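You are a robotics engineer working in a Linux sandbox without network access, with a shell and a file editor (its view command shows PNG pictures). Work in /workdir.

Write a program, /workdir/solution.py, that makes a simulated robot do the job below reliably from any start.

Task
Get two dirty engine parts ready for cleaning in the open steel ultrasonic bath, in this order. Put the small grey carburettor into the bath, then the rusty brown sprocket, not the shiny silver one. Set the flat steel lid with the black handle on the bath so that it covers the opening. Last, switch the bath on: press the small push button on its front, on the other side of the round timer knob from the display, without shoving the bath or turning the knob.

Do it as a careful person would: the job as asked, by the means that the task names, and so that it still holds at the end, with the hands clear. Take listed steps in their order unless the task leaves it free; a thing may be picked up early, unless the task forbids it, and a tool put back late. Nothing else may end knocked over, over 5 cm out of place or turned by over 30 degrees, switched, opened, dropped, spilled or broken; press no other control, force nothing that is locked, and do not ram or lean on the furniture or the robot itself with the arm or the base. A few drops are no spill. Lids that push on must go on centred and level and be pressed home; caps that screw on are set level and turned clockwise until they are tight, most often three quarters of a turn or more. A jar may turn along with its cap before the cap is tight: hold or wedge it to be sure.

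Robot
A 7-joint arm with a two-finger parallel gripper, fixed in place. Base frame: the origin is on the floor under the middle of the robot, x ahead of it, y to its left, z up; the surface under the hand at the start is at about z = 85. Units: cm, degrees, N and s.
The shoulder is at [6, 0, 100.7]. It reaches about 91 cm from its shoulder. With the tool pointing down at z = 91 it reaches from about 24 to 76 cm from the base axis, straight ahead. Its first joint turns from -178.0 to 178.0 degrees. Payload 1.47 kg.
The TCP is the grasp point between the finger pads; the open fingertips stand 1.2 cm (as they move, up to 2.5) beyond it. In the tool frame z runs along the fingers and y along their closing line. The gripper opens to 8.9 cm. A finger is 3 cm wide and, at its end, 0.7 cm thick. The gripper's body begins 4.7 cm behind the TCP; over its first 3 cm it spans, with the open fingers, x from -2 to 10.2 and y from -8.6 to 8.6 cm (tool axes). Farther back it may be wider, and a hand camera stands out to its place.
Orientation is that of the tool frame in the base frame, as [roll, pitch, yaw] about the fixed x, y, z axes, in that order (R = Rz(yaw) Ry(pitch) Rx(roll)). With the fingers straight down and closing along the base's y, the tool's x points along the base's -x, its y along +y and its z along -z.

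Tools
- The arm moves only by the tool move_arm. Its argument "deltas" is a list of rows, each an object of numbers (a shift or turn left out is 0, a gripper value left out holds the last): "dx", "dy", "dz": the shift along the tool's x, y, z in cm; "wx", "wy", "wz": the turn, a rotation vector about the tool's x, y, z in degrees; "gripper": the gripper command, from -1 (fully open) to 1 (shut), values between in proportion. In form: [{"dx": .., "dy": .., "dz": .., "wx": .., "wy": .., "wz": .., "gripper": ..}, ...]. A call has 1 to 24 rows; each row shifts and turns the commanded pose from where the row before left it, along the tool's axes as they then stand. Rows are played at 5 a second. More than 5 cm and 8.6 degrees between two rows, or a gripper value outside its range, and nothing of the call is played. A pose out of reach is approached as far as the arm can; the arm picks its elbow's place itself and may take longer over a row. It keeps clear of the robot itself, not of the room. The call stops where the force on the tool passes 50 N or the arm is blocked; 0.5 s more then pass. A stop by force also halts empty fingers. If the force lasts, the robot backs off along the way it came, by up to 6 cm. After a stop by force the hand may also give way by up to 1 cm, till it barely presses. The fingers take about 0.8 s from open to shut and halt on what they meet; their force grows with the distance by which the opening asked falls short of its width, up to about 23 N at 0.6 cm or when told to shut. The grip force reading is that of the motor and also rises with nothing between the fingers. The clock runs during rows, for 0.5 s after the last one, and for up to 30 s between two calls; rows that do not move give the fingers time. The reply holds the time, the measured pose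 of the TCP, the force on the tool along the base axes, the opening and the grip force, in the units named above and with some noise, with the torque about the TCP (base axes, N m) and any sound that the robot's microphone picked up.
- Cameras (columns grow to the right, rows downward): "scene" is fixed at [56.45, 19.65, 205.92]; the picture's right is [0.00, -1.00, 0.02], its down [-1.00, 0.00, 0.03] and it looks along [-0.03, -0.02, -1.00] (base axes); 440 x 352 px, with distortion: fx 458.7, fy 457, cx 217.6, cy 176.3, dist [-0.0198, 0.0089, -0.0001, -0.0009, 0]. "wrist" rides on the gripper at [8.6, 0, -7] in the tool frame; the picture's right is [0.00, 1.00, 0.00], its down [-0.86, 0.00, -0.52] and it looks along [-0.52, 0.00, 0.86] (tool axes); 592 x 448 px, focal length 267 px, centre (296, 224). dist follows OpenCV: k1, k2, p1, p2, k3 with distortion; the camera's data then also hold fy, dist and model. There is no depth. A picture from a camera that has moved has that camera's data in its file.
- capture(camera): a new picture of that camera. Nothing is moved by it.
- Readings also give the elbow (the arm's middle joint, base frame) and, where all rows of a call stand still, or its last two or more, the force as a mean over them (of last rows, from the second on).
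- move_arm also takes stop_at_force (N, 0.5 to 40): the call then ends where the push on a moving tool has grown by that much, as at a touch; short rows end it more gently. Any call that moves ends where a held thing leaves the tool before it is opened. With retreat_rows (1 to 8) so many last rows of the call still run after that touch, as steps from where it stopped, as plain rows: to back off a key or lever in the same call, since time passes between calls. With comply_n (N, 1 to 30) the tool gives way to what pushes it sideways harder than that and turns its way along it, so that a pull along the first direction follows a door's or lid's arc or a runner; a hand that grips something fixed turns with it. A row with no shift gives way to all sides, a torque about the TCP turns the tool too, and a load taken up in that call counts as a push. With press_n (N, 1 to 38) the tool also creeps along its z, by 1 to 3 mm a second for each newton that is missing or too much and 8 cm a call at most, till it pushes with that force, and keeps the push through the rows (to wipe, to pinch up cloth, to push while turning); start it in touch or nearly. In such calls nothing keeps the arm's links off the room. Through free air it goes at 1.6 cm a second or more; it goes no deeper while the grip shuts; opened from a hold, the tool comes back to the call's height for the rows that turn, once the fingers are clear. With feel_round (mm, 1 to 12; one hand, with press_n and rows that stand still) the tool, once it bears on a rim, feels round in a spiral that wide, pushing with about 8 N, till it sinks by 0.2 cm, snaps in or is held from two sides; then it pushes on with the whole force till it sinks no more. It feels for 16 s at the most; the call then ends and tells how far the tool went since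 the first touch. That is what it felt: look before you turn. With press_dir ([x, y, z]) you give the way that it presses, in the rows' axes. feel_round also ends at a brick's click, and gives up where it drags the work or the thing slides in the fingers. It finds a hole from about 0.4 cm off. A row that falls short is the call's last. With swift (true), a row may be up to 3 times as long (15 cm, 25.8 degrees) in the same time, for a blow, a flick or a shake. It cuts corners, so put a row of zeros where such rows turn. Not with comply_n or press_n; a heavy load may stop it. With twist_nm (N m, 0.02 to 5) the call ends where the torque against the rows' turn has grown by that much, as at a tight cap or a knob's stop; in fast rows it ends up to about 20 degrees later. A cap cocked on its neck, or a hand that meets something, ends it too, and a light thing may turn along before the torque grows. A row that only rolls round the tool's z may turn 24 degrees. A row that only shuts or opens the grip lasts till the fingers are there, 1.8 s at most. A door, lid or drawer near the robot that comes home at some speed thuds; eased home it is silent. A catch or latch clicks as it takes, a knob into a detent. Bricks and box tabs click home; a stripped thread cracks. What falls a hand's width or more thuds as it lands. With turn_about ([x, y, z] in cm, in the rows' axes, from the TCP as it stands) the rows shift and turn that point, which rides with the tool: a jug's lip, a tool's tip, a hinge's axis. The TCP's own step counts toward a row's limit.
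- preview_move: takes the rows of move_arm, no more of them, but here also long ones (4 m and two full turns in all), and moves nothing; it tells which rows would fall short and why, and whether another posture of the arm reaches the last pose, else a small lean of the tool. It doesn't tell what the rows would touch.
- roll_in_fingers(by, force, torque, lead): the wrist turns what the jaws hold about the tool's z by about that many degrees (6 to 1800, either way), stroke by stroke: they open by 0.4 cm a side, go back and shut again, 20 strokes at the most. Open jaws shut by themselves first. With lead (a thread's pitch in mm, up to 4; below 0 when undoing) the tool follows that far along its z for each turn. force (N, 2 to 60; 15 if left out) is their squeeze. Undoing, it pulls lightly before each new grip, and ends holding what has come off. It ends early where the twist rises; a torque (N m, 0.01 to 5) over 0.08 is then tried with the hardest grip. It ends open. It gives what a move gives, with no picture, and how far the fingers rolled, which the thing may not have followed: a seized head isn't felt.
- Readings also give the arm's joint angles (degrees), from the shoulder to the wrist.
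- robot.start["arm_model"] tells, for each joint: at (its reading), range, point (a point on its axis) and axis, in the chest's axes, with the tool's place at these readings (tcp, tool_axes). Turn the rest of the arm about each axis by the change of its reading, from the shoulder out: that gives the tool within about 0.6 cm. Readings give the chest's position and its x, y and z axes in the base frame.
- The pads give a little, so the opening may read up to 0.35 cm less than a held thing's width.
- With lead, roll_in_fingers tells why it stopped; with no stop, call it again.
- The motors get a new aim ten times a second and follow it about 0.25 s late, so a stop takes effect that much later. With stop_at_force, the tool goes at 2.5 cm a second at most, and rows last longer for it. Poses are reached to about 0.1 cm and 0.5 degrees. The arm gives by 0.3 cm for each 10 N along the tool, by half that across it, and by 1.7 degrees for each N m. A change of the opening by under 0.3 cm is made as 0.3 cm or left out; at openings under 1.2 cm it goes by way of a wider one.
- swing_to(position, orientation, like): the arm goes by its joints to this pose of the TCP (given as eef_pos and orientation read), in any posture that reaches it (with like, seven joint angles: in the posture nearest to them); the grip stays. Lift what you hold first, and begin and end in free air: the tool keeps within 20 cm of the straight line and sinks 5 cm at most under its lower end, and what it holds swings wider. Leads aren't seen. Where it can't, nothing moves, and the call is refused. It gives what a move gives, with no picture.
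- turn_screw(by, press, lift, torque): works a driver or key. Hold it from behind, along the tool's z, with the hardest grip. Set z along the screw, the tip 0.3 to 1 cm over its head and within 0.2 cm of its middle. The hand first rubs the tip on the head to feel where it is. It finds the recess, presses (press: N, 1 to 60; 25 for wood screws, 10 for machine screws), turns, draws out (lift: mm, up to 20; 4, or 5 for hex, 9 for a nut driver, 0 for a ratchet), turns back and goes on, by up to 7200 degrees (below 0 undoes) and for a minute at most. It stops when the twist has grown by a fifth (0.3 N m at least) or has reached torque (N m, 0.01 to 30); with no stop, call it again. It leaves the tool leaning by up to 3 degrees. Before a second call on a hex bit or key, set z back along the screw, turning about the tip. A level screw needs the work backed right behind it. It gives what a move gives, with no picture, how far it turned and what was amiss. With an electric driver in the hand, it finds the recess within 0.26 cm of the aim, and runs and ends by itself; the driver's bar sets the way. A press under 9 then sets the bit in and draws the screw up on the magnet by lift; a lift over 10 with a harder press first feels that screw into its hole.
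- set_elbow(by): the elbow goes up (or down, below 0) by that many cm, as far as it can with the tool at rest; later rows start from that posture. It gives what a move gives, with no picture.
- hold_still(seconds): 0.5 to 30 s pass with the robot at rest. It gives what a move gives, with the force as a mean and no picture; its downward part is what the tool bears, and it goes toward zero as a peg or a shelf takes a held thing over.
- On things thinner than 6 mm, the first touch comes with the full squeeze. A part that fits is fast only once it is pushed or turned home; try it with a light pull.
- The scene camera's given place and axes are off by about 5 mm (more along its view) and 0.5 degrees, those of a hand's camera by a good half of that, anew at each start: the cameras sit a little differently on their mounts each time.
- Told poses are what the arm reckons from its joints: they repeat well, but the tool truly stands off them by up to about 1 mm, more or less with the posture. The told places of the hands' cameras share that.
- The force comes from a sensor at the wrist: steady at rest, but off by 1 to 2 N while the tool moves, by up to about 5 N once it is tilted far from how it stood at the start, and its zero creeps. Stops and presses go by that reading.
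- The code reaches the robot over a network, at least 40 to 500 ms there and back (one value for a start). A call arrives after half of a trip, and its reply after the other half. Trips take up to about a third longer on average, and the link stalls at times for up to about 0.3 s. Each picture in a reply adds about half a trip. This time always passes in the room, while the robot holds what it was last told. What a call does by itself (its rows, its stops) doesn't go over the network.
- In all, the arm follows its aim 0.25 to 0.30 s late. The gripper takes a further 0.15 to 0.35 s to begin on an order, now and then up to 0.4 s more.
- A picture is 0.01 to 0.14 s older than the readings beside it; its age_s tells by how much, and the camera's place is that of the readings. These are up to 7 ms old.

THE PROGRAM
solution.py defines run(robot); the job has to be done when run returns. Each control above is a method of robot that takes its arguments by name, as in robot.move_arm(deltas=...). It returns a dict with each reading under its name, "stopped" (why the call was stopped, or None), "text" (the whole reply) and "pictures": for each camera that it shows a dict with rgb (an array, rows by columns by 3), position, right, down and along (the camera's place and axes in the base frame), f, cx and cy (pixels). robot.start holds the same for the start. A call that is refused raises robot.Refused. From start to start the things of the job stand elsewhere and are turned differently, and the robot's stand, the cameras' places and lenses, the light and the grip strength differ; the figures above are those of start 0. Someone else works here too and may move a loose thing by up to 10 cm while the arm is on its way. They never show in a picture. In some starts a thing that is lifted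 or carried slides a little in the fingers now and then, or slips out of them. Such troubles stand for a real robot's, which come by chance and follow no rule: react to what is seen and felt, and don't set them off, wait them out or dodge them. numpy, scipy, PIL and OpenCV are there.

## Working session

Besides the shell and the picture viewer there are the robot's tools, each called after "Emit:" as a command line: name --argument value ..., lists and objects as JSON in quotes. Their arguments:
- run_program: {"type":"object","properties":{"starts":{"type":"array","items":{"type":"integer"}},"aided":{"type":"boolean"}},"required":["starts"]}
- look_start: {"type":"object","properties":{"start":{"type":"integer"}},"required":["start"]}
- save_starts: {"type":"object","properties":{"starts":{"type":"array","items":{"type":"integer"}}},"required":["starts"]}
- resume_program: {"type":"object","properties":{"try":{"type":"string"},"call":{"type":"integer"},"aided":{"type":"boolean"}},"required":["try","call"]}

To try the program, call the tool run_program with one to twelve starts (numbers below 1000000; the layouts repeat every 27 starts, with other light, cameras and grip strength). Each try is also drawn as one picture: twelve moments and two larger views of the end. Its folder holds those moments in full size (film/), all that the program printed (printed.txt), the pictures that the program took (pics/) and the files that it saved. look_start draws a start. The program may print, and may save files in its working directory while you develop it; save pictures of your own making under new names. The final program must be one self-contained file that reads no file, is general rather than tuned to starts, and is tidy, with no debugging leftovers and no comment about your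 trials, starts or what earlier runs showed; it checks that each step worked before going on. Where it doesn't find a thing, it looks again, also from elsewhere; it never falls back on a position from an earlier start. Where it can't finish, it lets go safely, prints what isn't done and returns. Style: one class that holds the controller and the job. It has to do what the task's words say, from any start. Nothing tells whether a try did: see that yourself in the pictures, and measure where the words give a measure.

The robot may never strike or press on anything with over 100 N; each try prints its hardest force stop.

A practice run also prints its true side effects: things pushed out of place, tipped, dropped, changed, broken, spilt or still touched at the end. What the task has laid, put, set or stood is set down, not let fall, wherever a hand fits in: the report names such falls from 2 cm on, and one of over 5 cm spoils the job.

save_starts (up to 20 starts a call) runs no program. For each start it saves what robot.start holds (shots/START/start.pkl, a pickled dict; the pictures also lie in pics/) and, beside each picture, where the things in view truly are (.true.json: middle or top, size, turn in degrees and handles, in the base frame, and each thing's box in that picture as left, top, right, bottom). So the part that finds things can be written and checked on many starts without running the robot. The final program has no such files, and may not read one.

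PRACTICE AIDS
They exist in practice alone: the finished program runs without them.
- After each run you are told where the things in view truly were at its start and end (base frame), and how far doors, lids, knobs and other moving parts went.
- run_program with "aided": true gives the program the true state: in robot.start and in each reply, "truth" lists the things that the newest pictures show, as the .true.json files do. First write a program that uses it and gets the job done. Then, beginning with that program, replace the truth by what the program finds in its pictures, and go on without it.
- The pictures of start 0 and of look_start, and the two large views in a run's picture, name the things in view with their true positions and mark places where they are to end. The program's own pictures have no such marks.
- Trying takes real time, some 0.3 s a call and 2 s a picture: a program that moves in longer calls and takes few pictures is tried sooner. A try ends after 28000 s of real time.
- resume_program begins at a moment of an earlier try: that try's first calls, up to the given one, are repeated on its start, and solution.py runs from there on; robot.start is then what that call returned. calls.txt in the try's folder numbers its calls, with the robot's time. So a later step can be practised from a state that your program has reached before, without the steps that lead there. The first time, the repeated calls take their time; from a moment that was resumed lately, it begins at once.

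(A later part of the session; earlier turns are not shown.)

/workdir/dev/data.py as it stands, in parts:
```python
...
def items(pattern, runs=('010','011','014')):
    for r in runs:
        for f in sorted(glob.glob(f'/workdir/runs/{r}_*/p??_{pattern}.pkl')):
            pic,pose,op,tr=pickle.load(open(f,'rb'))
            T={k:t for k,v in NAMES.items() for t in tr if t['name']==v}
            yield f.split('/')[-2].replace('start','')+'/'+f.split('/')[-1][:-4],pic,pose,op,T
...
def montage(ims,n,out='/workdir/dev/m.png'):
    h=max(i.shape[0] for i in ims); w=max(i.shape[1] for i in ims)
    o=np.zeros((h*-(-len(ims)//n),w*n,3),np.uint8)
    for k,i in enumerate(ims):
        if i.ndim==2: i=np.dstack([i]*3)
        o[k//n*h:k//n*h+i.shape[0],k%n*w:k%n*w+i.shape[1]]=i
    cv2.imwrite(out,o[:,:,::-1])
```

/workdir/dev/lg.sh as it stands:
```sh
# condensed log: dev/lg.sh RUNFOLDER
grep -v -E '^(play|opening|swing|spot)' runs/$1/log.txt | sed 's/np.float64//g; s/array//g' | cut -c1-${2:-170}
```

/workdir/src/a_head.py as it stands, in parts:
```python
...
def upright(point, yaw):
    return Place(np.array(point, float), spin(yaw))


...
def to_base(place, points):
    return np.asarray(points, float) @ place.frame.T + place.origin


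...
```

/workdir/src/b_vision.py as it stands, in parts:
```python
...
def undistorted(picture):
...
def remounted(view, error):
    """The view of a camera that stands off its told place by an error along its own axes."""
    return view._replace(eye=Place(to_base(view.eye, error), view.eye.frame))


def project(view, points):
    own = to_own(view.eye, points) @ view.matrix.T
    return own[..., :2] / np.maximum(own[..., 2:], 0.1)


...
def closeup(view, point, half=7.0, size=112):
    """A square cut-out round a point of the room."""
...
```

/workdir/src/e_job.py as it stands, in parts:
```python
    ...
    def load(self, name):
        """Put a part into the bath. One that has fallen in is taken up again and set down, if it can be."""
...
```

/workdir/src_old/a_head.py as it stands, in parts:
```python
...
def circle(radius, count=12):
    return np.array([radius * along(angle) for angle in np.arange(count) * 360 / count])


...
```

```bash
cd /workdir && for r in 023_start0 023_start2 024_start{1,3,4,5,6,7,8,9,10,11}; do echo == $r; grep -E "^(FOUND carb|grasp carb|opening [0-3]\.[0-9]* [0-9.]* [12][0-9]\.)" runs/$r/log.txt | sed 's/np.float64//g; s/array//g; s/Grasp(merit=([-0-9.]*), //' | cut -c1-120 | head -9; done
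```

```text
== 023_start0
FOUND carburettor [51.38 28.94 88.85] -97.44 0.0
grasp carburettor pose=([51.34, 28.55, 92.1 , 86.8 , 12.  ,  0.  ]), width=(2.827071189880371), opening=(4.7270711898803
FOUND carburettor [59.63 29.85 88.85] -98.88 0.0
grasp carburettor pose=([ 59.39,  30.32,  93.59, 296.86,  26.  ,   0.  ]), width=(2.785961627960205), opening=(4.6859616
opening 1.39 2.58 23.4 [-0.1, 0.6, 0.7] [ 59.34  30.35  93.55 -63.    25.7   -0.3 ]
opening 0.0 0.8 22.8 [0.1, 0.1, -0.2] [49.41 45.62 89.08  8.3  -0.4  13.9 ]
opening 0.0 0.0 18.2 [0.3, 0.4, -0.1] [ 54.21   8.91  92.61 -93.     0.2   47.8 ]
== 023_start2
FOUND carburettor [ 35.3  -37.78  88.85] 30.0 0.0
grasp carburettor pose=([ 35.14, -37.87,  92.1 ,  29.74,  12.  ,   0.  ]), width=(2.7859385013580322), opening=(4.685938
opening 1.39 3.47 19.4 [1.4, -1.5, 2.3] [ 35.16 -37.86  92.16  29.7   11.9    0.  ]
grasp carburettor pose=([ 62.89, -47.61,  97.71, -57.29,  18.  ,   8.  ]), width=(4.603572845458984), opening=(6.5035728
grasp carburettor pose=([ 62.89, -47.61,  97.71, -57.29,  18.  ,   8.  ]), width=(4.603572845458984), opening=(6.5035728
opening 3.2 4.73 20.0 [0.7, 0.3, 1.4] [ 62.88 -47.57  97.73 -57.    17.8    7.9 ]
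opening 0.0 0.82 19.9 [-0.6, 0.5, -0.1] [ 67.23   2.84  89.06  62.6   -0.1  -20.1 ]
opening 0.0 0.0 11.8 [-0.6, 1.7, -0.5] [  42.71  -40.32   92.6  -135.4    -0.     48.  ]
== 024_start1
FOUND carburettor [48.33 17.13 88.85] -166.44 0.0
grasp carburettor pose=([47.95, 17.03, 92.1 , 14.49, 12.  ,  0.  ]), width=(2.7932958602905273), opening=(4.693295860290
opening 1.39 3.63 25.6 [-0.3, 1.0, 0.5] [47.97 17.1  92.09 14.4  11.7   0.  ]
FOUND carburettor [48.46 16.75 88.85] -165.0 0.0
grasp carburettor pose=([48.09, 16.65, 92.1 , 14.51, 12.  ,  0.  ]), width=(2.7870640754699707), opening=(4.687064075469
opening 1.39 3.63 26.3 [-0.2, 1.2, 0.7] [48.06 16.65 92.18 14.5  11.9   0.  ]
FOUND carburettor [48.66 16.38 88.85] -163.44 0.0
grasp carburettor pose=([48.29, 16.28, 92.1 , 14.51, 12.  ,  0.  ]), width=(2.7933340072631836), opening=(4.693334007263
opening 1.39 3.63 26.3 [-0.2, 0.9, 0.5] [48.31 16.3  92.17 14.3  11.7   0.  ]
== 024_start3
FOUND carburettor [ 37.7  -20.39  88.85] 112.44 0.0
grasp carburettor pose=([ 37.81, -20.6 ,  92.34, 105.05,  12.  ,   0.  ]), width=(2.9015464782714844), opening=(4.801546
opening 1.5 2.58 28.0 [-0.2, 0.7, 1.1] [ 37.83 -20.6   92.45 105.2   11.8   -0.4 ]
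opening 0.0 0.8 28.1 [-0.3, 0.1, -0.1] [61.89 -4.18 88.99 71.4   0.1  20.1 ]
opening 0.0 0.0 22.4 [0.6, -0.1, -0.2] [  42.66  -40.36   92.49 -135.     -0.     47.8 ]
== 024_start4
FOUND carburettor [57.54 -3.32 88.85] 31.44 0.0
grasp carburettor pose=([57.38, -3.43, 92.1 , 34.86, 12.  ,  0.  ]), width=(2.7971651554107666), opening=(4.697165155410
opening 1.4 3.61 27.8 [0.5, -0.1, 1.7] [57.42 -3.41 92.17 34.9  12.1  -0.3 ]
FOUND carburettor [57.31 -3.02 88.85] 33.0 0.0
grasp carburettor pose=([ 57.63,  -2.8 ,  92.1 , 214.86,  12.  ,   0.  ]), width=(2.7926783561706543), opening=(4.692678
opening 1.39 3.63 27.2 [1.2, -1.4, 1.8] [  57.68   -2.78   92.21 -145.     12.3    -0.1 ]
FOUND carburettor [56.96 -2.68 88.85] 34.56 0.0
grasp carburettor pose=([56.81, -2.78, 92.1 , 34.86, 12.  ,  0.  ]), width=(2.7861742973327637), opening=(4.686174297332
opening 1.39 3.56 27.8 [-0.2, 0.5, 1.1] [56.76 -2.77 92.08 34.6  12.3  -0.1 ]
== 024_start5
FOUND carburettor [ 38.75 -23.41  88.85] -129.0 0.0
grasp carburettor pose=([ 38.39, -23.82,  92.37,  44.12,  17.  ,   0.  ]), width=(2.887023448944092), opening=(4.7870234
opening 1.49 2.57 27.6 [0.2, -0.5, 3.2] [ 38.42 -23.93  92.58  44.1   16.9   -0.2 ]
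opening 0.0 0.81 27.7 [0.4, 0.3, 0.1] [ 67.15  -6.61  89.01  74.2   -0.1  -26.3 ]
opening 0.0 0.0 23.1 [1.3, 0.0, 0.0] [  49.45  -35.83   92.85 -135.9    -0.     47.6 ]
== 024_start6
FOUND carburettor [34.46 38.67 88.85] -42.0 0.0
grasp carburettor pose=([ 34.85,  38.29,  92.37, 134.82,  17.  ,   0.  ]), width=(2.79661226272583), opening=(4.69661226
opening 1.4 3.64 27.7 [0.0, -0.6, 0.4] [ 34.82  38.27  92.36 134.6   17.1    0.3 ]
FOUND carburettor [34.78 38.97 88.85] -40.56 0.0
grasp carburettor pose=([ 34.53,  39.22,  92.37, 314.83,  17.  ,   0.  ]), width=(2.8009848594665527), opening=(4.700984
opening 1.4 2.59 28.1 [-0.2, -1.6, 1.3] [ 34.59  39.11  92.4  -45.3   16.8   -0.2 ]
opening 0.0 0.79 27.6 [0.0, 0.2, -0.5] [ 5.33 61.73 89.01 67.1   0.2  26.1 ]
opening 0.0 0.0 18.1 [-0.3, 0.6, -0.2] [ 36.85  46.16  92.59 -45.1   -0.    47.9 ]
== 024_start7
FOUND carburettor [53.52 -2.   88.85] 13.56 0.0
grasp carburettor pose=([53.34, -2.05, 92.1 , 15.05, 12.  ,  0.  ]), width=(2.7913193702697754), opening=(4.691319370269
opening 1.39 2.59 20.2 [-0.6, 0.4, 1.9] [53.36 -2.04 92.26 15.2  12.1   0.1 ]
opening 0.0 0.79 19.5 [-0.2, 0.1, -0.4] [ 51.42  34.65  89.07 119.9   -0.    16.8 ]
opening 0.0 0.0 16.5 [-0.1, -0.1, -0.4] [ 58.61  -3.54  92.57 -90.    -0.    47.8 ]
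== 024_start8
FOUND carburettor [38.53  7.6  88.85] -112.56 0.0
grasp carburettor pose=([38.37,  7.25, 92.1 , 65.71, 12.  ,  0.  ]), width=(2.7922115325927734), opening=(4.692211532592
FOUND carburettor [38.45  7.6  88.85] -112.56 0.0
grasp carburettor pose=([38.29,  7.25, 92.1 , 65.74, 12.  ,  0.  ]), width=(2.792123556137085), opening=(4.6921235561370
opening 1.39 3.64 27.7 [-0.5, 0.2, 0.8] [38.22  7.2  92.08 65.8  12.2  -0.3 ]
FOUND carburettor [38.95  7.6  88.85] -112.56 0.0
grasp carburettor pose=([38.79,  7.25, 92.1 , 65.69, 12.  ,  0.  ]), width=(2.7923102378845215), opening=(4.692310237884
opening 1.39 3.64 28.4 [-0.9, 0.1, 1.1] [38.74  7.28 92.17 65.8  12.    0.  ]
FOUND carburettor [39.44  7.42 88.85] -112.44 0.0
== 024_start9
FOUND carburettor [39.84 20.15 88.85] -123.0 0.0
grasp carburettor pose=([39.64, 19.82, 92.1 , 59.96, 12.  ,  0.  ]), width=(2.7960612773895264), opening=(4.696061277389
opening 1.4 3.67 23.6 [-0.7, -0.2, 0.3] [39.63 19.83 92.01 60.1  12.    0.  ]
FOUND carburettor [40.25 19.99 88.85] -121.56 0.0
grasp carburettor pose=([40.06, 19.65, 92.1 , 59.97, 12.  ,  0.  ]), width=(2.791496753692627), opening=(4.6914967536926
FOUND carburettor [46.13 22.71 88.85] -121.56 0.0
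grasp carburettor pose=([45.94, 22.38, 92.1 , 59.99, 12.  ,  0.  ]), width=(2.791569948196411), opening=(4.6915699481964
opening 1.39 3.64 24.0 [-0.3, -0.2, 0.7] [45.93 22.37 92.17 60.   11.9   0.2 ]
FOUND carburettor [46.55 22.52 88.85] -120.0 0.0
== 024_start10
FOUND carburettor [45.79 16.75 88.85] 30.0 0.0
grasp carburettor pose=([45.63, 16.65, 92.1 , 32.61, 12.  ,  0.  ]), width=(2.7951109409332275), opening=(4.695110940933
opening 1.4 3.56 27.3 [0.0, -0.9, 2.8] [45.6  16.6  92.18 32.8  12.1  -0.3 ]
FOUND carburettor [45.56 17.17 88.85] 33.0 0.0
grasp carburettor pose=([45.41, 17.07, 92.1 , 32.6 , 12.  ,  0.  ]), width=(2.7866387367248535), opening=(4.686638736724
opening 1.39 3.61 27.7 [1.4, -0.9, 1.5] [45.48 17.01 92.07 32.6  12.    0.  ]
FOUND carburettor [45.29 17.55 88.85] 34.44 0.0
grasp carburettor pose=([45.13, 17.45, 92.1 , 32.64, 12.  ,  0.  ]), width=(2.792478084564209), opening=(4.6924780845642
opening 1.39 3.53 27.8 [1.3, -0.5, 2.5] [45.18 17.46 92.17 32.7  11.9   0.  ]
== 024_start11
FOUND carburettor [62.8   4.59 88.85] 106.56 0.0
grasp carburettor pose=([ 62.9 ,   4.27,  92.13, 104.66,  18.  ,   0.  ]), width=(2.817359447479248), opening=(4.7173594
opening 1.42 2.69 28.2 [-1.4, -0.3, 3.1] [ 62.93   4.21  92.31 104.7   17.9   -0.1 ]
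opening 0.0 0.8 27.7 [1.9, -0.5, -0.6] [ 60.21  48.34  88.87 101.8   -0.4  -28.1 ]
opening 0.0 0.0 21.8 [2.6, 0.3, -2.0] [ 63.73   1.52  92.61 -90.2   -0.    47.8 ]
```

```bash
cd /workdir && cat dev/show.py dev/data.py dev/lib.py; ls runs/024_start1 | head -30; ls runs/024_start1/pics | head
```

```text
import sys,pickle,cv2,numpy as np
n=int(sys.argv[1]); ims=[]
for f in sys.argv[2:]:
    if f.endswith('.pkl'): im=pickle.load(open(f,'rb'))[0]['rgb'][:,:,::-1].copy()
    else: im=cv2.imread(f)
    o=np.zeros((448,592,3),np.uint8)
    if im.shape[0]>448 or im.shape[1]>592:
        k=min(448/im.shape[0],592/im.shape[1]); im=cv2.resize(im,None,fx=k,fy=k,interpolation=cv2.INTER_AREA)
    o[:im.shape[0],:im.shape[1]]=im[:448,:592]
    cv2.putText(o,f.split('/')[-1][:-4],(5,20),0,0.6,(0,0,255),2); ims.append(o)
while len(ims)%n: ims.append(ims[0]*0)
cv2.imwrite('dev/m.png',np.vstack([np.hstack(ims[i:i+n]) for i in range(0,len(ims),n)]))
import glob,pickle,numpy as np,cv2,json
NAMES = {'bath': 'ultrasonic bath', 'lid': 'bath lid', 'sprocket': 'worn drive sprocket', 'carburettor': 'carburettor'}
def items(pattern, runs=('010','011','014')):
    for r in runs:
        for f in sorted(glob.glob(f'/workdir/runs/{r}_*/p??_{pattern}.pkl')):
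            pic,pose,op,tr=pickle.load(open(f,'rb'))
            T={k:t for k,v in NAMES.items() for t in tr if t['name']==v}
            yield f.split('/')[-2].replace('start','')+'/'+f.split('/')[-1][:-4],pic,pose,op,T
def shots(cam='scene',rng=range(40)):
    for n in rng:
        s=pickle.load(open(f'/workdir/shots/{n}/start.pkl','rb'))
        T={}
        for c in ('scene','wrist'):
            for t in json.load(open(f'/workdir/shots/{n}/pics/000_{c}.true.json'))['things']:
                for k,v in NAMES.items():
                    if t['name']==v: T[k]=t
        yield n,s,s['pictures'][cam],T
def montage(ims,n,out='/workdir/dev/m.png'):
    h=max(i.shape[0] for i in ims); w=max(i.shape[1] for i in ims)
    o=np.zeros((h*-(-len(ims)//n),w*n,3),np.uint8)
    for k,i in enumerate(ims):
        if i.ndim==2: i=np.dstack([i]*3)
        o[k//n*h:k//n*h+i.shape[0],k%n*w:k%n*w+i.shape[1]]=i
    cv2.imwrite(out,o[:,:,::-1])
import sys; sys.path.insert(0,'/workdir/dev')
from data import *
exec(open('/workdir/src/a_head.py').read()+open('/workdir/src/b_vision.py').read())
mounts=pickle.load(open('/workdir/dev/mounts.pkl','rb'))
def wview(tag,pic,pose,op):
    return without(remounted(undistorted(pic),mounts.get(tag.split('/')[0],np.zeros(3))),tool_place(pose),hand_parts(op))
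def draw(cut,mask,place,name,k=1.5):
    im=cv2.resize(np.clip(cut.rgb*1.3,0,255).astype(np.uint8),None,fx=k,fy=k)
    for m,c in ((mask,(255,0,255)),(silhouette(cut,place,CORNERS[name]),(0,255,0))):
        cv2.drawContours(im,cv2.findContours(cv2.resize(m,None,fx=k,fy=k),cv2.RETR_LIST,cv2.CHAIN_APPROX_NONE)[0],-1,c,1)
    return im
calls.txt
film
film.png
log.txt
p01_look_from_close_in.pkl
p02_look_from_close_in.pkl
p03_look_from_measure_part.pkl
p04_confirm_take.pkl
p05_confirm_take.pkl
p06_look_from_check_bath.pkl
p07_look_from_close_in.pkl
p08_look_from_measure_part.pkl
p09_confirm_take.pkl
p10_confirm_take.pkl
p11_look_from_check_bath.pkl
p12_look_from_close_in.pkl
p13_look_from_measure_part.pkl
p14_confirm_take.pkl
p15_confirm_take.pkl
p16_look_from_check_bath.pkl
p17_look_from_close_in.pkl
p18_look_from_measure_part.pkl
p19_confirm_take.pkl
p20_confirm_take.pkl
p21_look_from_check_bath.pkl
p22_look_from_close_in.pkl
p23_look_from_measure_part.pkl
p24_confirm_take.pkl
p25_confirm_take.pkl
p26_look_from_check_bath.pkl
000_scene.json
000_scene.png
000_wrist.json
000_wrist.png
004_wrist.json
004_wrist.png
007_wrist.json
007_wrist.png
010_wrist.json
010_wrist.png
```

```bash
cd /workdir && cat > dev/t16.py <<'E'
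from lib import *
import sys
ims=[]
for f in ['024_start1/p02_look_from_close_in','024_start1/p03_look_from_measure_part','024_start1/p04_confirm_take','024_start1/p05_confirm_take',
          '024_start4/p02_look_from_close_in','024_start4/p03_look_from_measure_part','024_start4/p04_confirm_take','024_start4/p05_confirm_take']:
    try: pic,pose,op,st=pickle.load(open('/workdir/runs/'+f+'.pkl','rb'))
    except Exception as e: print(e); continue
    v=remounted(undistorted(pic),st['mount'])
    if 'start1' in f: pl=upright([48.33,17.13,88.85],-166.44)
    else: pl=upright([57.54,-3.32,88.85],31.44)
    c=closeup(v,pl.origin,5.5,400)
    im=np.clip((c.rgb/255.)**0.7*255,0,255).astype(np.uint8)
    for p,col in (([3,0,0],(255,0,0)),([0,3,0],(0,255,0)),([0,0,4.75],(0,0,255))):
        cv2.circle(im,tuple(project(c,to_base(pl,p)).astype(int)),3,col,-1)
    ims.append(im)
montage(ims,4)
E
cd dev && python t16.py; ls ../runs/024_start4 | head -12
```

```text
calls.txt
film
film.png
log.txt
p01_look_from_close_in.pkl
p02_look_from_close_in.pkl
p03_look_from_measure_part.pkl
p04_confirm_take.pkl
p05_confirm_take.pkl
p06_look_from_check_bath.pkl
p07_look_from_close_in.pkl
p08_look_from_measure_part.pkl
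```

View /workdir/dev/m.png

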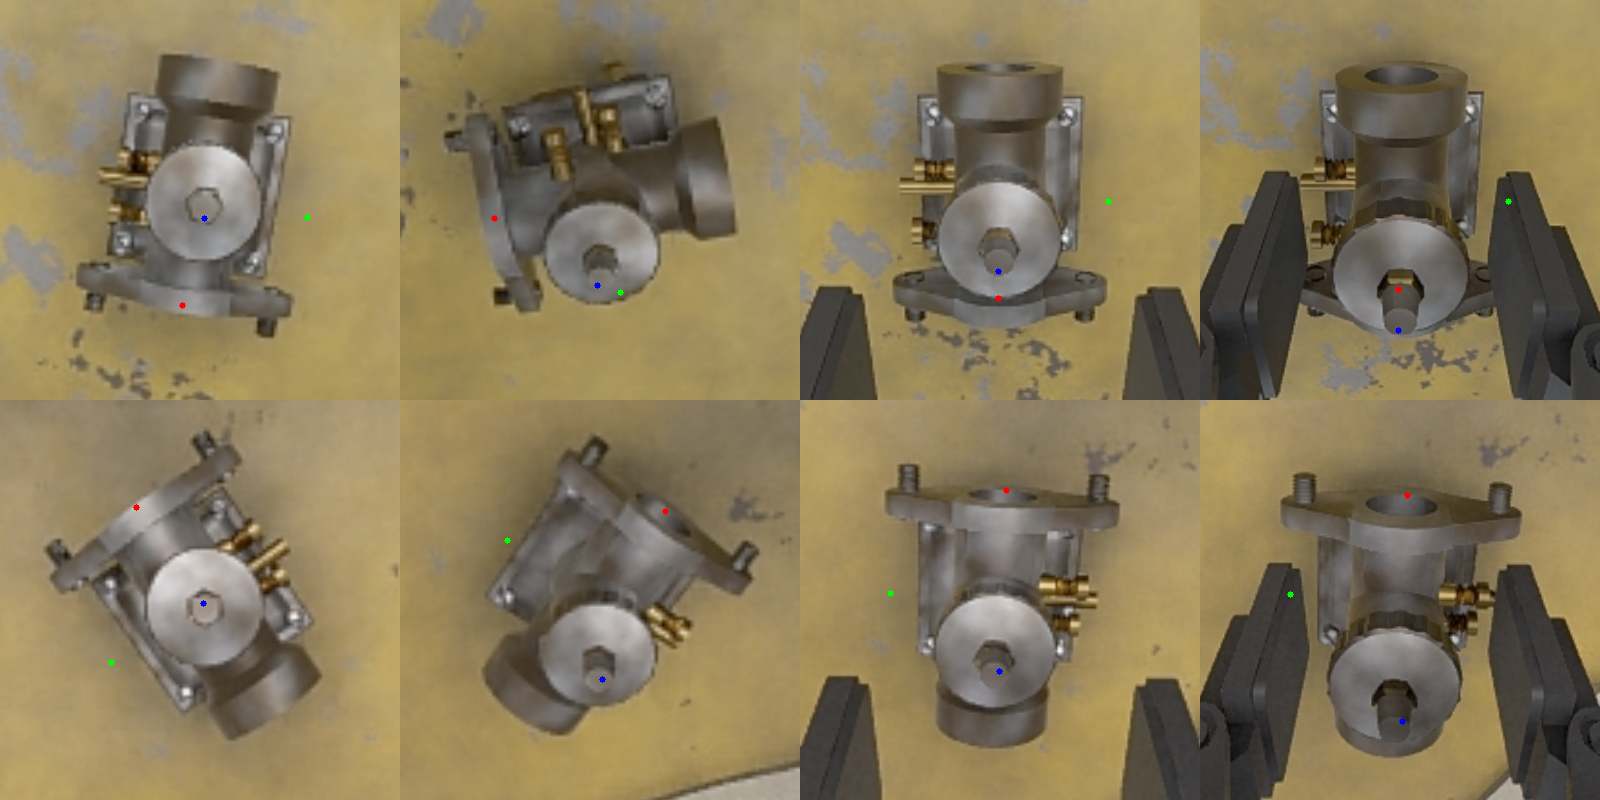

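```bash
cd /workdir/dev && cat > t17.py <<'E'
from lib import *
cs=[]
for f in ['024_start1/p02_look_from_close_in','024_start1/p03_look_from_measure_part','024_start1/p04_confirm_take','024_start1/p05_confirm_take',
          '024_start4/p02_look_from_close_in','024_start4/p03_look_from_measure_part','024_start4/p04_confirm_take','024_start4/p05_confirm_take']:
    pic,pose,op,st=pickle.load(open('/workdir/runs/'+f+'.pkl','rb'))
    v=remounted(undistorted(pic),st['mount'])
    pl=upright([48.33,17.13,88.85],-165.5) if 'start1' in f else upright([57.54,-3.32,88.85],32)
    cs.append((closeup(v,pl.origin,5.5,400),pl))
pts={'A':{0:(110,212),1:(153,131),2:(112,232),3:(111,235),4:(256,125),6:(288,186)},
     'pipe':{0:(100,177),1:(180,91),2:(100,185),4:(287,141),6:(298,202)},
     'B':{0:(120,160),1:(209,112),2:(115,168),3:(115,170),4:(288,178),6:(279,225),7:(278,222)}}
for k,d in pts.items():
    r=least_squares(lambda p:np.concatenate([project(cs[i][0],to_base(cs[i][1],p))-np.array(px) for i,px in d.items()]),[0,-2,0])
    print(k,r.x.round(2),r.fun.round(0))
E
python t17.py
```

```text
A [ 0.71 -2.36  0.57] [-0.  3.  1.  1.  1. -0.  1. -1.  2.  1.  2. -0.]
pipe [-0.14 -2.87 -0.79] [-0.  1.  3. -1. -0.  2. -1.  2.  2. -1.]
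B [-0.79 -2.32 -0.32] [ 1. -1.  2. -1.  1.  1.  1. -1. -3. -4.  1.  2.  1.  1.]
```

```bash
cd /workdir && grep -n -B14 -A3 "fell short" runs/024_start4/log.txt | sed 's/np.float64//g; s/array//g' | cut -c1-200 | head -90
```

```text
240-spot lid [(0.8, [47.0, 41.0, 85.0]), (0.35, [54.5, 36.5, 85.0])]
241-lid [1.01 0.85]
242-FOUND lid [47.15 40.99 85.  ] 61.25 0.0
243-grasp lid Grasp(merit=-0.0, pose=([47.49, 40.8 , 89.08, 61.25, -0.  , 15.  ]), width=0.9, opening=3.0) 9.0
244-opening 3.0 3.04 0.0 [0.0, 0.6, -0.7] [ 43.76  37.56 104.33  45.1   19.8   -0.3 ]
245-play [48.39 40.31 94.44 61.25  0.   15.  ] -> [48.39 40.36 94.49 61.1   0.2  15.  ] [0.1, -0.3, 0.0] 3.04 [ 171.  -54. -104.   81.  -37.   83.    3.]   370.1
246-pic 46 confirm_take
247-confirm lid 0.94
248-play [47.49 40.8  89.08 61.25 -0.   15.  ] -> [47.49 40.79 89.03 61.1   0.2  15.  ] [0.2, -0.5, 0.2] 3.04 [ 170.  -57. -106.   88.  -40.   76.    5.]   373.5
249-pic 47 confirm_take
250-confirm lid 0.92
251-opening 0.0 0.76 27.9 [-0.1, 0.2, 0.3] [47.5  40.81 89.04 61.1  -0.3  15.  ]
252-play [47.96 40.57 95.47 61.1  -0.3  15.  ] -> [47.98 40.56 95.49 61.1  -0.3  14.9 ] [-0.2, -0.7, -2.0] 0.76 [ 172.  -53. -104.   80.  -36.   84.    4.]   377.7
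253-play [ 63.92  24.4  109.82   4.97  -0.3   14.94] -> [ 52.59  35.02 106.78  61.3    0.1   15.  ] [0.1, -0.4, -1.9] 0.76 [175. -54. -94.  56. -42. 107.  -2.]   380.2
254:SETBACK the arm fell short of its aim
255-play [47.96 40.57 95.47 61.1  -0.3  15.  ] -> [47.86 40.62 95.47 61.   -0.2  15.1 ] [0.1, -0.4, -1.9] 0.76 [171. -60. -96.  80. -45.  89.   8.]   382.5
256-play [47.96 40.57 91.72 61.1  -0.3  15.  ] -> [47.97 40.53 91.74 61.   -0.2  15.1 ] [0.1, -0.4, -1.9] 0.76 [170. -62. -97.  83. -47.  84.   8.]   385.8
257-play [47.5  40.81 88.04 61.1  -0.3  15.  ] -> [47.49 40.77 89.06 61.   -0.4  15.  ] [0.1, -0.7, -1.8] 0.76 [169. -64. -99.  86. -48.  82.   9.] stopped in row 12: the force on the tool changed by 
--
265-spot lid [(0.76, [47.0, 41.0, 85.0]), (0.36, [54.5, 36.0, 85.0])]
266-lid [1.   0.88]
267-FOUND lid [47.26 40.91 85.  ] 60.11 0.0
268-grasp lid Grasp(merit=-0.0, pose=([47.59, 40.72, 89.08, 60.11, -0.  , 15.  ]), width=0.9, opening=3.0) 9.0
269-opening 3.0 2.99 0.0 [-0.2, 0.6, -0.8] [ 44.16  38.05 104.45  45.1   19.8    0.  ]
270-play [48.49 40.2  94.44 60.11  0.   15.  ] -> [48.55 40.16 94.51 60.    0.3  15.1 ] [0.0, -0.4, 0.1] 2.99 [170. -58. -99.  81. -42.  85.   6.]   412.3
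271-pic 50 confirm_take
272-confirm lid 0.93
273-play [47.59 40.72 89.08 60.11 -0.   15.  ] -> [47.55 40.72 89.04 60.   -0.1  15.  ] [-0.1, -0.6, -0.1] 2.99 [ 169.  -61. -102.   87.  -45.   79.    8.]   415.8
274-pic 51 confirm_take
275-confirm lid 0.88
276-opening 0.0 0.81 28.2 [-0.2, -0.3, 0.4] [47.55 40.7  89.04 60.1  -0.1  15.  ]
277-play [48.   40.44 95.47 60.1  -0.1  15.  ] -> [47.98 40.46 95.51 60.   -0.1  15.  ] [0.2, -0.5, -2.3] 0.76 [170. -57. -99.  80. -41.  86.   7.]   419.7
278-play [ 64.39  23.79 109.81   1.49  -0.1   15.  ] -> [ 52.77  34.83 107.27  60.    -0.1   15.  ] [0.2, -0.3, -2.0] 0.76 [176. -54. -95.  54. -41. 108.  -2.]   422.4
279:SETBACK the arm fell short of its aim
280-play [48.   40.44 95.47 60.1  -0.1  15.  ] -> [47.92 40.38 95.45 60.   -0.1  15.  ] [0.1, -0.4, -1.9] 0.76 [170. -60. -96.  80. -44.  88.   8.]   424.7
281-play [48.   40.44 91.56 60.1  -0.1  15.  ] -> [48.03 40.48 91.47 60.   -0.2  15.  ] [0.3, -0.7, -2.0] 0.76 [169. -62. -98.  84. -46.  84.   9.]   428.0
282-play [47.55 40.7  88.04 60.1  -0.1  15.  ] -> [47.54 40.69 88.91 60.   -0.1  15.  ] [0.2, -0.3, -2.0] 0.76 [169. -63. -99.  87. -48.  80.  10.] stopped in row 11: the force on the tool changed by 
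--
310-spot lid [(0.79, [47.5, 41.0, 85.0]), (0.37, [55.0, 36.5, 85.0]), (0.25, [51.0, 54.0, 85.0])]
311-lid [0.99 0.88]
312-FOUND lid [47.42 40.78 85.  ] 58.28 0.0
313-grasp lid Grasp(merit=-0.0, pose=([47.74, 40.58, 89.08, 58.28, -0.  , 15.  ]), width=0.9, opening=3.0) 9.0
314-opening 3.0 2.99 0.0 [0.0, 0.8, -0.9] [ 45.2   37.47 104.32  43.8   20.    -0.4 ]
315-play [48.62 40.04 94.44 58.28  0.   15.  ] -> [48.59 40.09 94.4  58.7   0.2  15.3 ] [-0.1, -0.2, -0.4] 2.99 [ 170.  -54. -103.   82.  -38.   82.    5.]   481.2
316-pic 58 confirm_take
317-confirm lid 0.93
318-play [47.74 40.58 89.08 58.28 -0.   15.  ] -> [47.76 40.54 89.08 58.2  -0.2  14.7 ] [0.2, -0.5, -0.1] 2.99 [ 170.  -57. -106.   88.  -41.   76.    8.]   484.7
319-pic 59 confirm_take
320-confirm lid 0.88
321-opening 0.0 0.81 28.0 [-0.2, -0.8, 0.9] [47.71 40.54 89.18 58.2  -0.1  14.7 ]
322-play [48.14 40.28 95.61 58.2  -0.1  14.7 ] -> [48.17 40.3  95.58 58.2  -0.2  14.7 ] [0.0, -0.8, -2.3] 0.81 [ 170.  -53. -102.   81.  -37.   84.    7.]   488.6
323-play [ 64.43  23.7  109.87   0.52  -0.16  14.7 ] -> [ 53.14  34.14 108.06  58.2   -0.    14.8 ] [0.0, -0.5, -1.8] 0.81 [175. -54. -95.  54. -42. 108.  -1.]   491.1
324:SETBACK the arm fell short of its aim
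325-play [48.14 40.28 95.61 58.2  -0.1  14.7 ] -> [48.19 40.24 95.6  58.1  -0.   14.8 ] [0.0, -0.5, -2.0] 0.81 [169. -60. -95.  81. -45.  87.  10.]   493.4
326-play [48.14 40.28 91.71 58.2  -0.1  14.7 ] -> [48.16 40.29 91.72 58.1  -0.   14.8 ] [-0.3, -0.7, -2.3] 0.81 [168. -62. -97.  85. -47.  83.  11.]   496.6
327-play [47.71 40.54 88.18 58.2  -0.1  14.7 ] -> [47.69 40.51 89.19 58.2  -0.2  14.7 ] [-0.1, -0.4, -2.0] 0.81 [168. -63. -99.  87. -48.  80.  12.] stopped in row 11: the force on the tool changed by
--
335-spot lid [(0.8, [47.5, 41.0, 85.0]), (0.35, [54.5, 35.5, 85.0]), (0.26, [51.0, 54.0, 85.0])]
336-lid [0.99 0.89]
337-FOUND lid [47.46 40.73 85.  ] 57.32 0.0
338-grasp lid Grasp(merit=-0.0, pose=([47.79, 40.52, 89.08, 57.32, -0.  , 15.  ]), width=0.9, opening=3.0) 9.0
339-opening 3.0 3.04 0.0 [0.1, 0.7, -0.9] [ 44.53  37.97 104.5   44.3   19.7   -0.2 ]
340-play [48.66 39.96 94.44 57.32  0.   15.  ] -> [48.63 39.98 94.39 57.7  -0.   15.3 ] [-0.1, -0.2, 0.1] 3.04 [ 169.  -57. -100.   82.  -41.   84.    8.]   522.7
341-pic 62 confirm_take
342-confirm lid 0.92
343-play [47.79 40.52 89.08 57.32 -0.   15.  ] -> [47.86 40.55 89.14 57.2   0.1  14.7 ] [0.3, -0.5, -0.1] 3.04 [ 168.  -60. -102.   88.  -44.   77.   10.]   526.1
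344-pic 63 confirm_take
345-confirm lid 0.9
346-opening 0.0 0.81 27.7 [0.0, 0.2, -0.1] [47.85 40.55 89.14 57.3   0.2  14.7 ]
347-play [48.27 40.27 95.57 57.3   0.2  14.7 ] -> [48.32 40.26 95.62 57.2   0.2  14.7 ] [0.0, -0.2, -2.3] 0.81 [170. -56. -99.  82. -41.  85.   9.]   530.1
348-play [ 64.49  23.62 109.86   0.04   0.2   14.7 ] -> [ 53.44  33.84 108.54  57.2    0.1   14.7 ] [0.3, -0.6, -2.2] 0.81 [176. -55. -92.  52. -45. 110.   1.]   532.6
349:SETBACK the arm fell short of its aim
350-play [48.27 40.27 95.57 57.3   0.2  14.7 ] -> [48.25 40.35 95.6  57.2   0.5  14.7 ] [0.0, -0.3, -2.0] 0.81 [169. -62. -92.  81. -48.  88.  13.]   535.1
351-play [48.27 40.27 91.84 57.3   0.2  14.7 ] -> [48.29 40.35 91.79 57.2  -0.1  15.  ] [0.1, -0.2, -2.1] 0.81 [168. -66. -94.  84. -51.  86.  13.]   538.3
352-play [47.85 40.55 88.14 57.3   0.2  14.7 ] -> [47.91 40.54 89.61 57.2   0.6  14.6 ] [-0.2, -0.9, -0.9] 0.81 [167. -66. -95.  87. -52.  82.  14.] stopped in row 11: the force on the tool changed by
```

```bash
cd /workdir && grep "^play" runs/024_start4/log.txt | head -75 | sed -E 's/^play \[[^]]*\] -> //; s/\[[^]]*,[^]]*\]//' | cut -c1-120 | awk 'NR%1==0' | head -60; echo; tail -22 runs/024_start8/log.txt | cut -c1-200
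```

```text
[ 69.3    3.16 117.52   3.1   20.     0.  ]  8.88 [ 13.  20. -14.  64.   6.  76.  -3.]   16.2
[ 52.37  -2.66 104.5   -3.5   20.1    0.2 ]  8.88 [ 16. -19. -17. 129.  -8.  49.   6.]   21.1
[ 57.83  -1.79 105.81  66.1   -0.1   -0.1 ]  8.88 [ 20.   8. -25.  93.   4.  80. -70.]   27.8
[56.68 -4.01 97.48 34.8  11.8   0.2 ]  4.71 [ 19.   1. -26. 117.  11.  54. -48.]   32.5
[57.42 -3.36 92.06 34.9  12.1  -0.2 ]  4.71 [ 18.   6. -25. 121.  15.  45. -51.]   35.9
[56.75 -3.86 97.56 34.9  11.9   0.1 ]  4.71 [ 18.   1. -26. 117.  10.  54. -48.]   41.0
[ 69.27   3.12 117.52   3.1   20.2   -0.1 ]  4.71 [ 23.  20. -28.  65.  11.  76.  -6.]   43.8
[ 53.48  -2.98 104.55  -3.7   19.8    0.2 ]  8.88 [ 25. -17. -26. 126. -11.  50.   8.]   48.3
[ 57.76  -1.9  105.79  66.    -0.     0.  ]  8.88 [ 29.   9. -34.  93.   5.  80. -72.]   54.0
[ 58.03  -2.17 101.44 -43.5    6.3    0.  ]  4.71 [ 40.   6. -43. 105.   0.  66.  41.]   63.2
[  58.28   -2.29   97.45 -145.1    12.1     0.2 ]  4.71 [ 42.  26. -52.  91.  12.  82. 134.]   66.9
[  57.67   -2.7    92.1  -145.     12.1     0.1 ]  4.71 [ 42.  27. -51.  99.  13.  73. 133.]   70.4
[  58.24   -2.32   97.51 -145.5    11.7     0.  ]  4.67 [ 42.  26. -52.  91.  12.  81. 134.]   75.4
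[ 69.33   3.17 117.62   3.    19.9    0.4 ]  4.67 [ 24.  22. -31.  64.  14.  78.  -7.]   80.9
[ 53.31  -2.89 104.52  -2.9   20.4   -0.1 ]  8.88 [ 32. -19. -32. 127. -14.  50.  10.]   85.2
[ 57.24  -1.39 105.73  66.3   -0.1   -0.1 ]  8.88 [ 37.   9. -42.  94.   6.  79. -72.]   90.8
[ 57.06  -4.73 105.75 -73.4    0.2   -0.2 ]  8.88 [ 49.  13. -61.  94.  11.  80.  60.]   98.9
[56.11 -3.24 97.55 35.   11.9   0.4 ]  4.65 [ 48.  -0. -54. 118.  10.  54. -47.]   111.0
[56.76 -2.74 91.99 34.6  12.2   0.  ]  4.65 [ 50.   8. -57. 122.  20.  46. -54.]   114.5
[56.11 -3.21 97.58 35.1  12.2  -0.2 ]  4.71 [ 51.  -1. -57. 119.   9.  53. -46.]   119.5
[ 69.45   3.08 117.47   3.2   19.8    0.1 ]  4.71 [ 38.  28. -55.  62.  27.  81. -13.]   122.1
[ 52.9   -2.39 104.51  -3.1   20.2    0.  ]  8.83 [ 54. -27. -49. 127. -29.  54.  22.]   126.4
[ 57.21  -0.86 105.74  67.2    0.1    0.1 ]  8.83 [112. -26. -96.  93. -26.  84. -50.]   132.7
[ 57.    -4.19 105.75 -72.8   -0.    -0.3 ]  8.83 [ 122.  -12. -120.   94.  -10.   80.   76.]   141.0
[  57.69   -1.7    97.53 -145.4    12.2     0.1 ]  4.67 [ 144.  -23. -135.   92.  -21.   84.  159.]   151.3
[  56.96   -2.07   92.14 -145.2    11.8    -0.2 ]  4.67 [ 142.  -24. -134.  100.  -23.   76.  160.]   154.8
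[  57.68   -1.59   97.53 -144.9    12.1     0.2 ]  4.71 [ 144.  -23. -134.   92.  -22.   84.  158.]   159.6
[ 69.33   3.12 117.47   3.    19.8    0.1 ]  4.71 [ 142.  -33. -111.   62.  -37.   84.   17.]   165.1
[ 52.56  -2.11 104.46  -2.6   20.2    0.  ]  8.88 [ 62. -33. -54. 127. -36.  57.  26.]   170.3
[ 56.78  -0.87 105.82  67.1   -0.     0.  ]  8.88 [110. -34. -88.  93. -34.  88. -44.]   174.6
[ 57.07  -1.1  101.53 -39.     6.1   -0.2 ]  4.76 [ 107.  -12. -101.  106.  -17.   68.   50.]   185.0
[  57.49   -1.25   97.57 -145.1    11.8     0.  ]  4.76 [ 140.  -24. -129.   92.  -23.   84.  160.]   188.8
[  56.78   -1.8    92.01 -145.     11.9     0.  ]  4.76 [ 138.  -25. -129.  100.  -26.   76.  162.]   192.3
[  57.45   -1.24   97.49 -145.4    12.3    -0.1 ]  4.76 [ 140.  -24. -129.   92.  -24.   85.  161.]   197.3
[ 69.33   3.04 117.53   2.9   19.9    0.2 ]  4.76 [ 140.  -38. -102.   62.  -45.   86.   19.]   202.6
[ 52.46  -1.77 104.56  -2.2   20.2   -0.2 ]  8.88 [ 71. -40. -58. 126. -45.  63.  33.]   207.2
[ 56.71  -0.38 105.78  67.7    0.1    0.1 ]  8.88 [112. -43. -82.  92. -43.  94. -38.]   212.8
[ 56.98  -0.77 101.69 -39.1    6.1    0.  ]  4.71 [103. -21. -92. 106. -27.  71.  58.]   223.0
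[  57.17   -0.98   97.6  -145.     12.      0.1 ]  4.71 [ 138.  -24. -126.   93.  -24.   85.  161.]   226.9
[  56.6    -1.51   92.01 -144.9    12.      0.  ]  4.71 [ 136.  -26. -126.  101.  -27.   77.  163.]   230.4
[  57.25   -1.08   97.5  -145.1    11.9     0.  ]  4.71 [ 138.  -25. -126.   93.  -25.   85.  161.]   235.2
[ 69.34   3.13 117.52   3.1   19.8    0.3 ]  4.71 [ 140.  -39. -100.   61.  -47.   88.   20.]   240.5
[ 52.14  -1.54 104.55  -1.7   20.2   -0.2 ]  8.83 [ 75. -44. -58. 126. -49.  66.  35.]   244.8
[ 56.32  -0.35 105.76  67.4   -0.     0.3 ]  8.83 [112. -47. -79.  93. -46.  96. -36.]   250.3
[ 55.98  -3.74 105.7  -72.6    0.2   -0.2 ]  8.83 [105. -20. -97.  96. -20.  82.  83.]   258.4
[55.08 -2.08 97.52 34.7  12.2   0.2 ]  4.65 [ 91. -50. -78. 118. -48.  69.  -4.]   269.4
[55.78 -1.6  92.12 35.2  11.7  -0.2 ]  4.65 [ 95. -50. -85. 121. -52.  62.  -3.]   272.9
[55.43 -1.86 98.68 35.2  11.8  -0.2 ]  2.6 [ 92. -48. -77. 116. -46.  70.  -5.]   276.9
[ 76.02  -1.27 108.51   4.9   18.    -8.  ]  2.6 [ 151.  -48. -112.   54.  -57.   84.   16.]   283.7
[ 76.69  -1.22 102.53   4.5   12.1   -8.1 ]  2.6 [ 155.  -54. -116.   49.  -58.   87.   15.]   287.0
[75.8  -1.28 99.89  5.   12.2  -8.1 ]  2.6 [ 149.  -53. -114.   60.  -58.   82.   18.]   291.4
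[75.61 -1.24 98.58  5.   11.9  -7.7 ]  2.6 [ 148.  -53. -114.   63.  -58.   80.   19.] stopped in row 12: the force on t
[ 74.58  -1.19 109.04   4.9   14.7   -7.7 ]  3.56 [ 152.  -48. -111.   51.  -57.   90.   15.]   298.6
[ 69.29   3.04 117.49   3.2   20.2   -0.2 ]  3.56 [139. -39. -99.  62. -47.  87.  20.]   300.4
[ 70.31   3.47 117.48   3.2   20.1   -0.1 ]  8.88 [ 143.  -40. -101.   58.  -49.   88.   20.]   306.2
[ 38.42  -2.5  104.61  -5.1   19.9    0.3 ]  8.88 [ 56. -66. -37. 145. -46.  80.  42.]   311.1
[43.9  -2.56 93.   -4.    0.2  -0.3 ]  7.75 [ 75. -46. -67. 136. -44.  73.  36.]   314.9
[43.94 -2.52 87.53 -3.4  -0.1   0.4 ]  7.75 [ 78. -45. -76. 140. -49.  64.  37.]   318.4
[43.98 -2.51 86.66 -4.   -0.2  -0.1 ]  7.75 [ 79. -44. -78. 140. -50.  63.  38.] stopped in row 10: the force on the too
[43.97 -2.55 87.08 -4.   -0.2  -0.1 ]  7.75 [ 78. -44. -77. 140. -49.  64.  38.]   323.0

play [ 63.75  -1.05  88.7  -84.33   0.    48.  ] -> [ 63.7   -1.02  88.67 -84.3   -0.1   48.  ] [-1.3, -0.2, 0.0] 0.0 [ 37.  29. -56. 130. -58. -37. 148.]   331.7
play [ 64.4   -0.95  88.67 -84.3   -0.1   48.  ] -> [ 63.9   -0.97  88.79 -84.2    0.3   47.9 ] [-1.1, 0.0, -0.1] 0.0 [ 36.  28. -55. 130. -59. -36. 147.]  click 337.4
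play [ 57.78  -1.65  92.6  -84.33   0.    48.  ] -> [ 57.75  -1.66  92.53 -84.2   -0.1   48.  ] [-1.0, -0.6, 0.0] 0.0 [ 51.   8. -69. 144. -59. -27. 136.]   339.6
pic 47 switch_on_attempt
SETBACK the lamp has not come on
play [ 57.69  -1.7   92.93 -84.33   0.    48.  ] -> [ 57.7   -1.8   92.96 -84.2   -0.1   48.  ] [-1.1, -0.2, -0.2] 0.0 [ 51.   7. -69. 144. -60. -26. 136.]   341.7
opening 8.9 8.87 0.1 [-1.2, -0.3, -0.1] [ 57.7   -1.8   92.95 -84.2   -0.1   48.  ]
pic 48 look_from_switch_on
button [ 9.47 -9.2   2.6 ]
play [ 57.79  -1.67  92.6  -84.33   0.    48.  ] -> [ 57.74  -1.63  92.63 -84.2   -0.1   48.  ] [-1.1, -0.2, 0.0] 8.87 [ 51.   8. -69. 144. -59. -27. 136.]   345.7
pic 49 switch_on_attempt
opening 0.0 0.0 21.7 [-1.2, -0.3, -0.3] [ 57.81  -1.63  92.62 -84.6    0.1   47.9 ]
play [ 63.76  -1.07  88.7  -84.33   0.    48.  ] -> [ 63.72  -1.    88.69 -84.2    0.1   47.8 ] [-1.1, 0.0, -0.3] 0.0 [ 36.  28. -55. 130. -58. -36. 147.]   351.5
play [ 64.42  -0.93  88.69 -84.2    0.1   47.8 ] -> [ 63.89  -1.06  88.83 -84.2    0.1   47.9 ] [-1.0, -0.3, -0.1] 0.0 [ 35.  28. -54. 130. -58. -36. 146.]  click 357.0
play [ 57.79  -1.67  92.6  -84.33   0.    48.  ] -> [ 57.73  -1.62  92.52 -84.2   -0.3   48.1 ] [-1.1, -0.1, 0.0] 0.0 [ 49.   8. -67. 144. -58. -27. 135.]   359.2
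pic 50 switch_on_attempt
play [ 45.98  -1.25 118.71  -1.79   0.     0.  ] -> [ 49.69  -1.35 110.12 -28.5    0.4   15.6 ] [-0.7, -0.3, 0.1] 0.0 [  32.   31.  -71.   75. -135.  -95.  175.]   362.8
SETBACK the arm fell short of its aim
play [ 45.98  -1.24 118.71  -1.77   0.     0.  ] -> [ 49.37  -1.27 110.55 -26.7    0.6   14.6 ] [-0.8, -0.4, 0.2] 0.0 [  31.   30.  -69.   74. -137.  -95.  175.]   363.9
SETBACK the arm fell short of its aim
play [ 45.98  -1.17 118.71  -1.68   0.     0.  ] -> [ 49.15  -1.38 110.84 -25.2    0.6   14.1 ] [-0.8, -0.6, 0.0] 0.0 [  30.   29.  -66.   73. -139.  -95.  175.]   364.9
SETBACK the arm fell short of its aim
```

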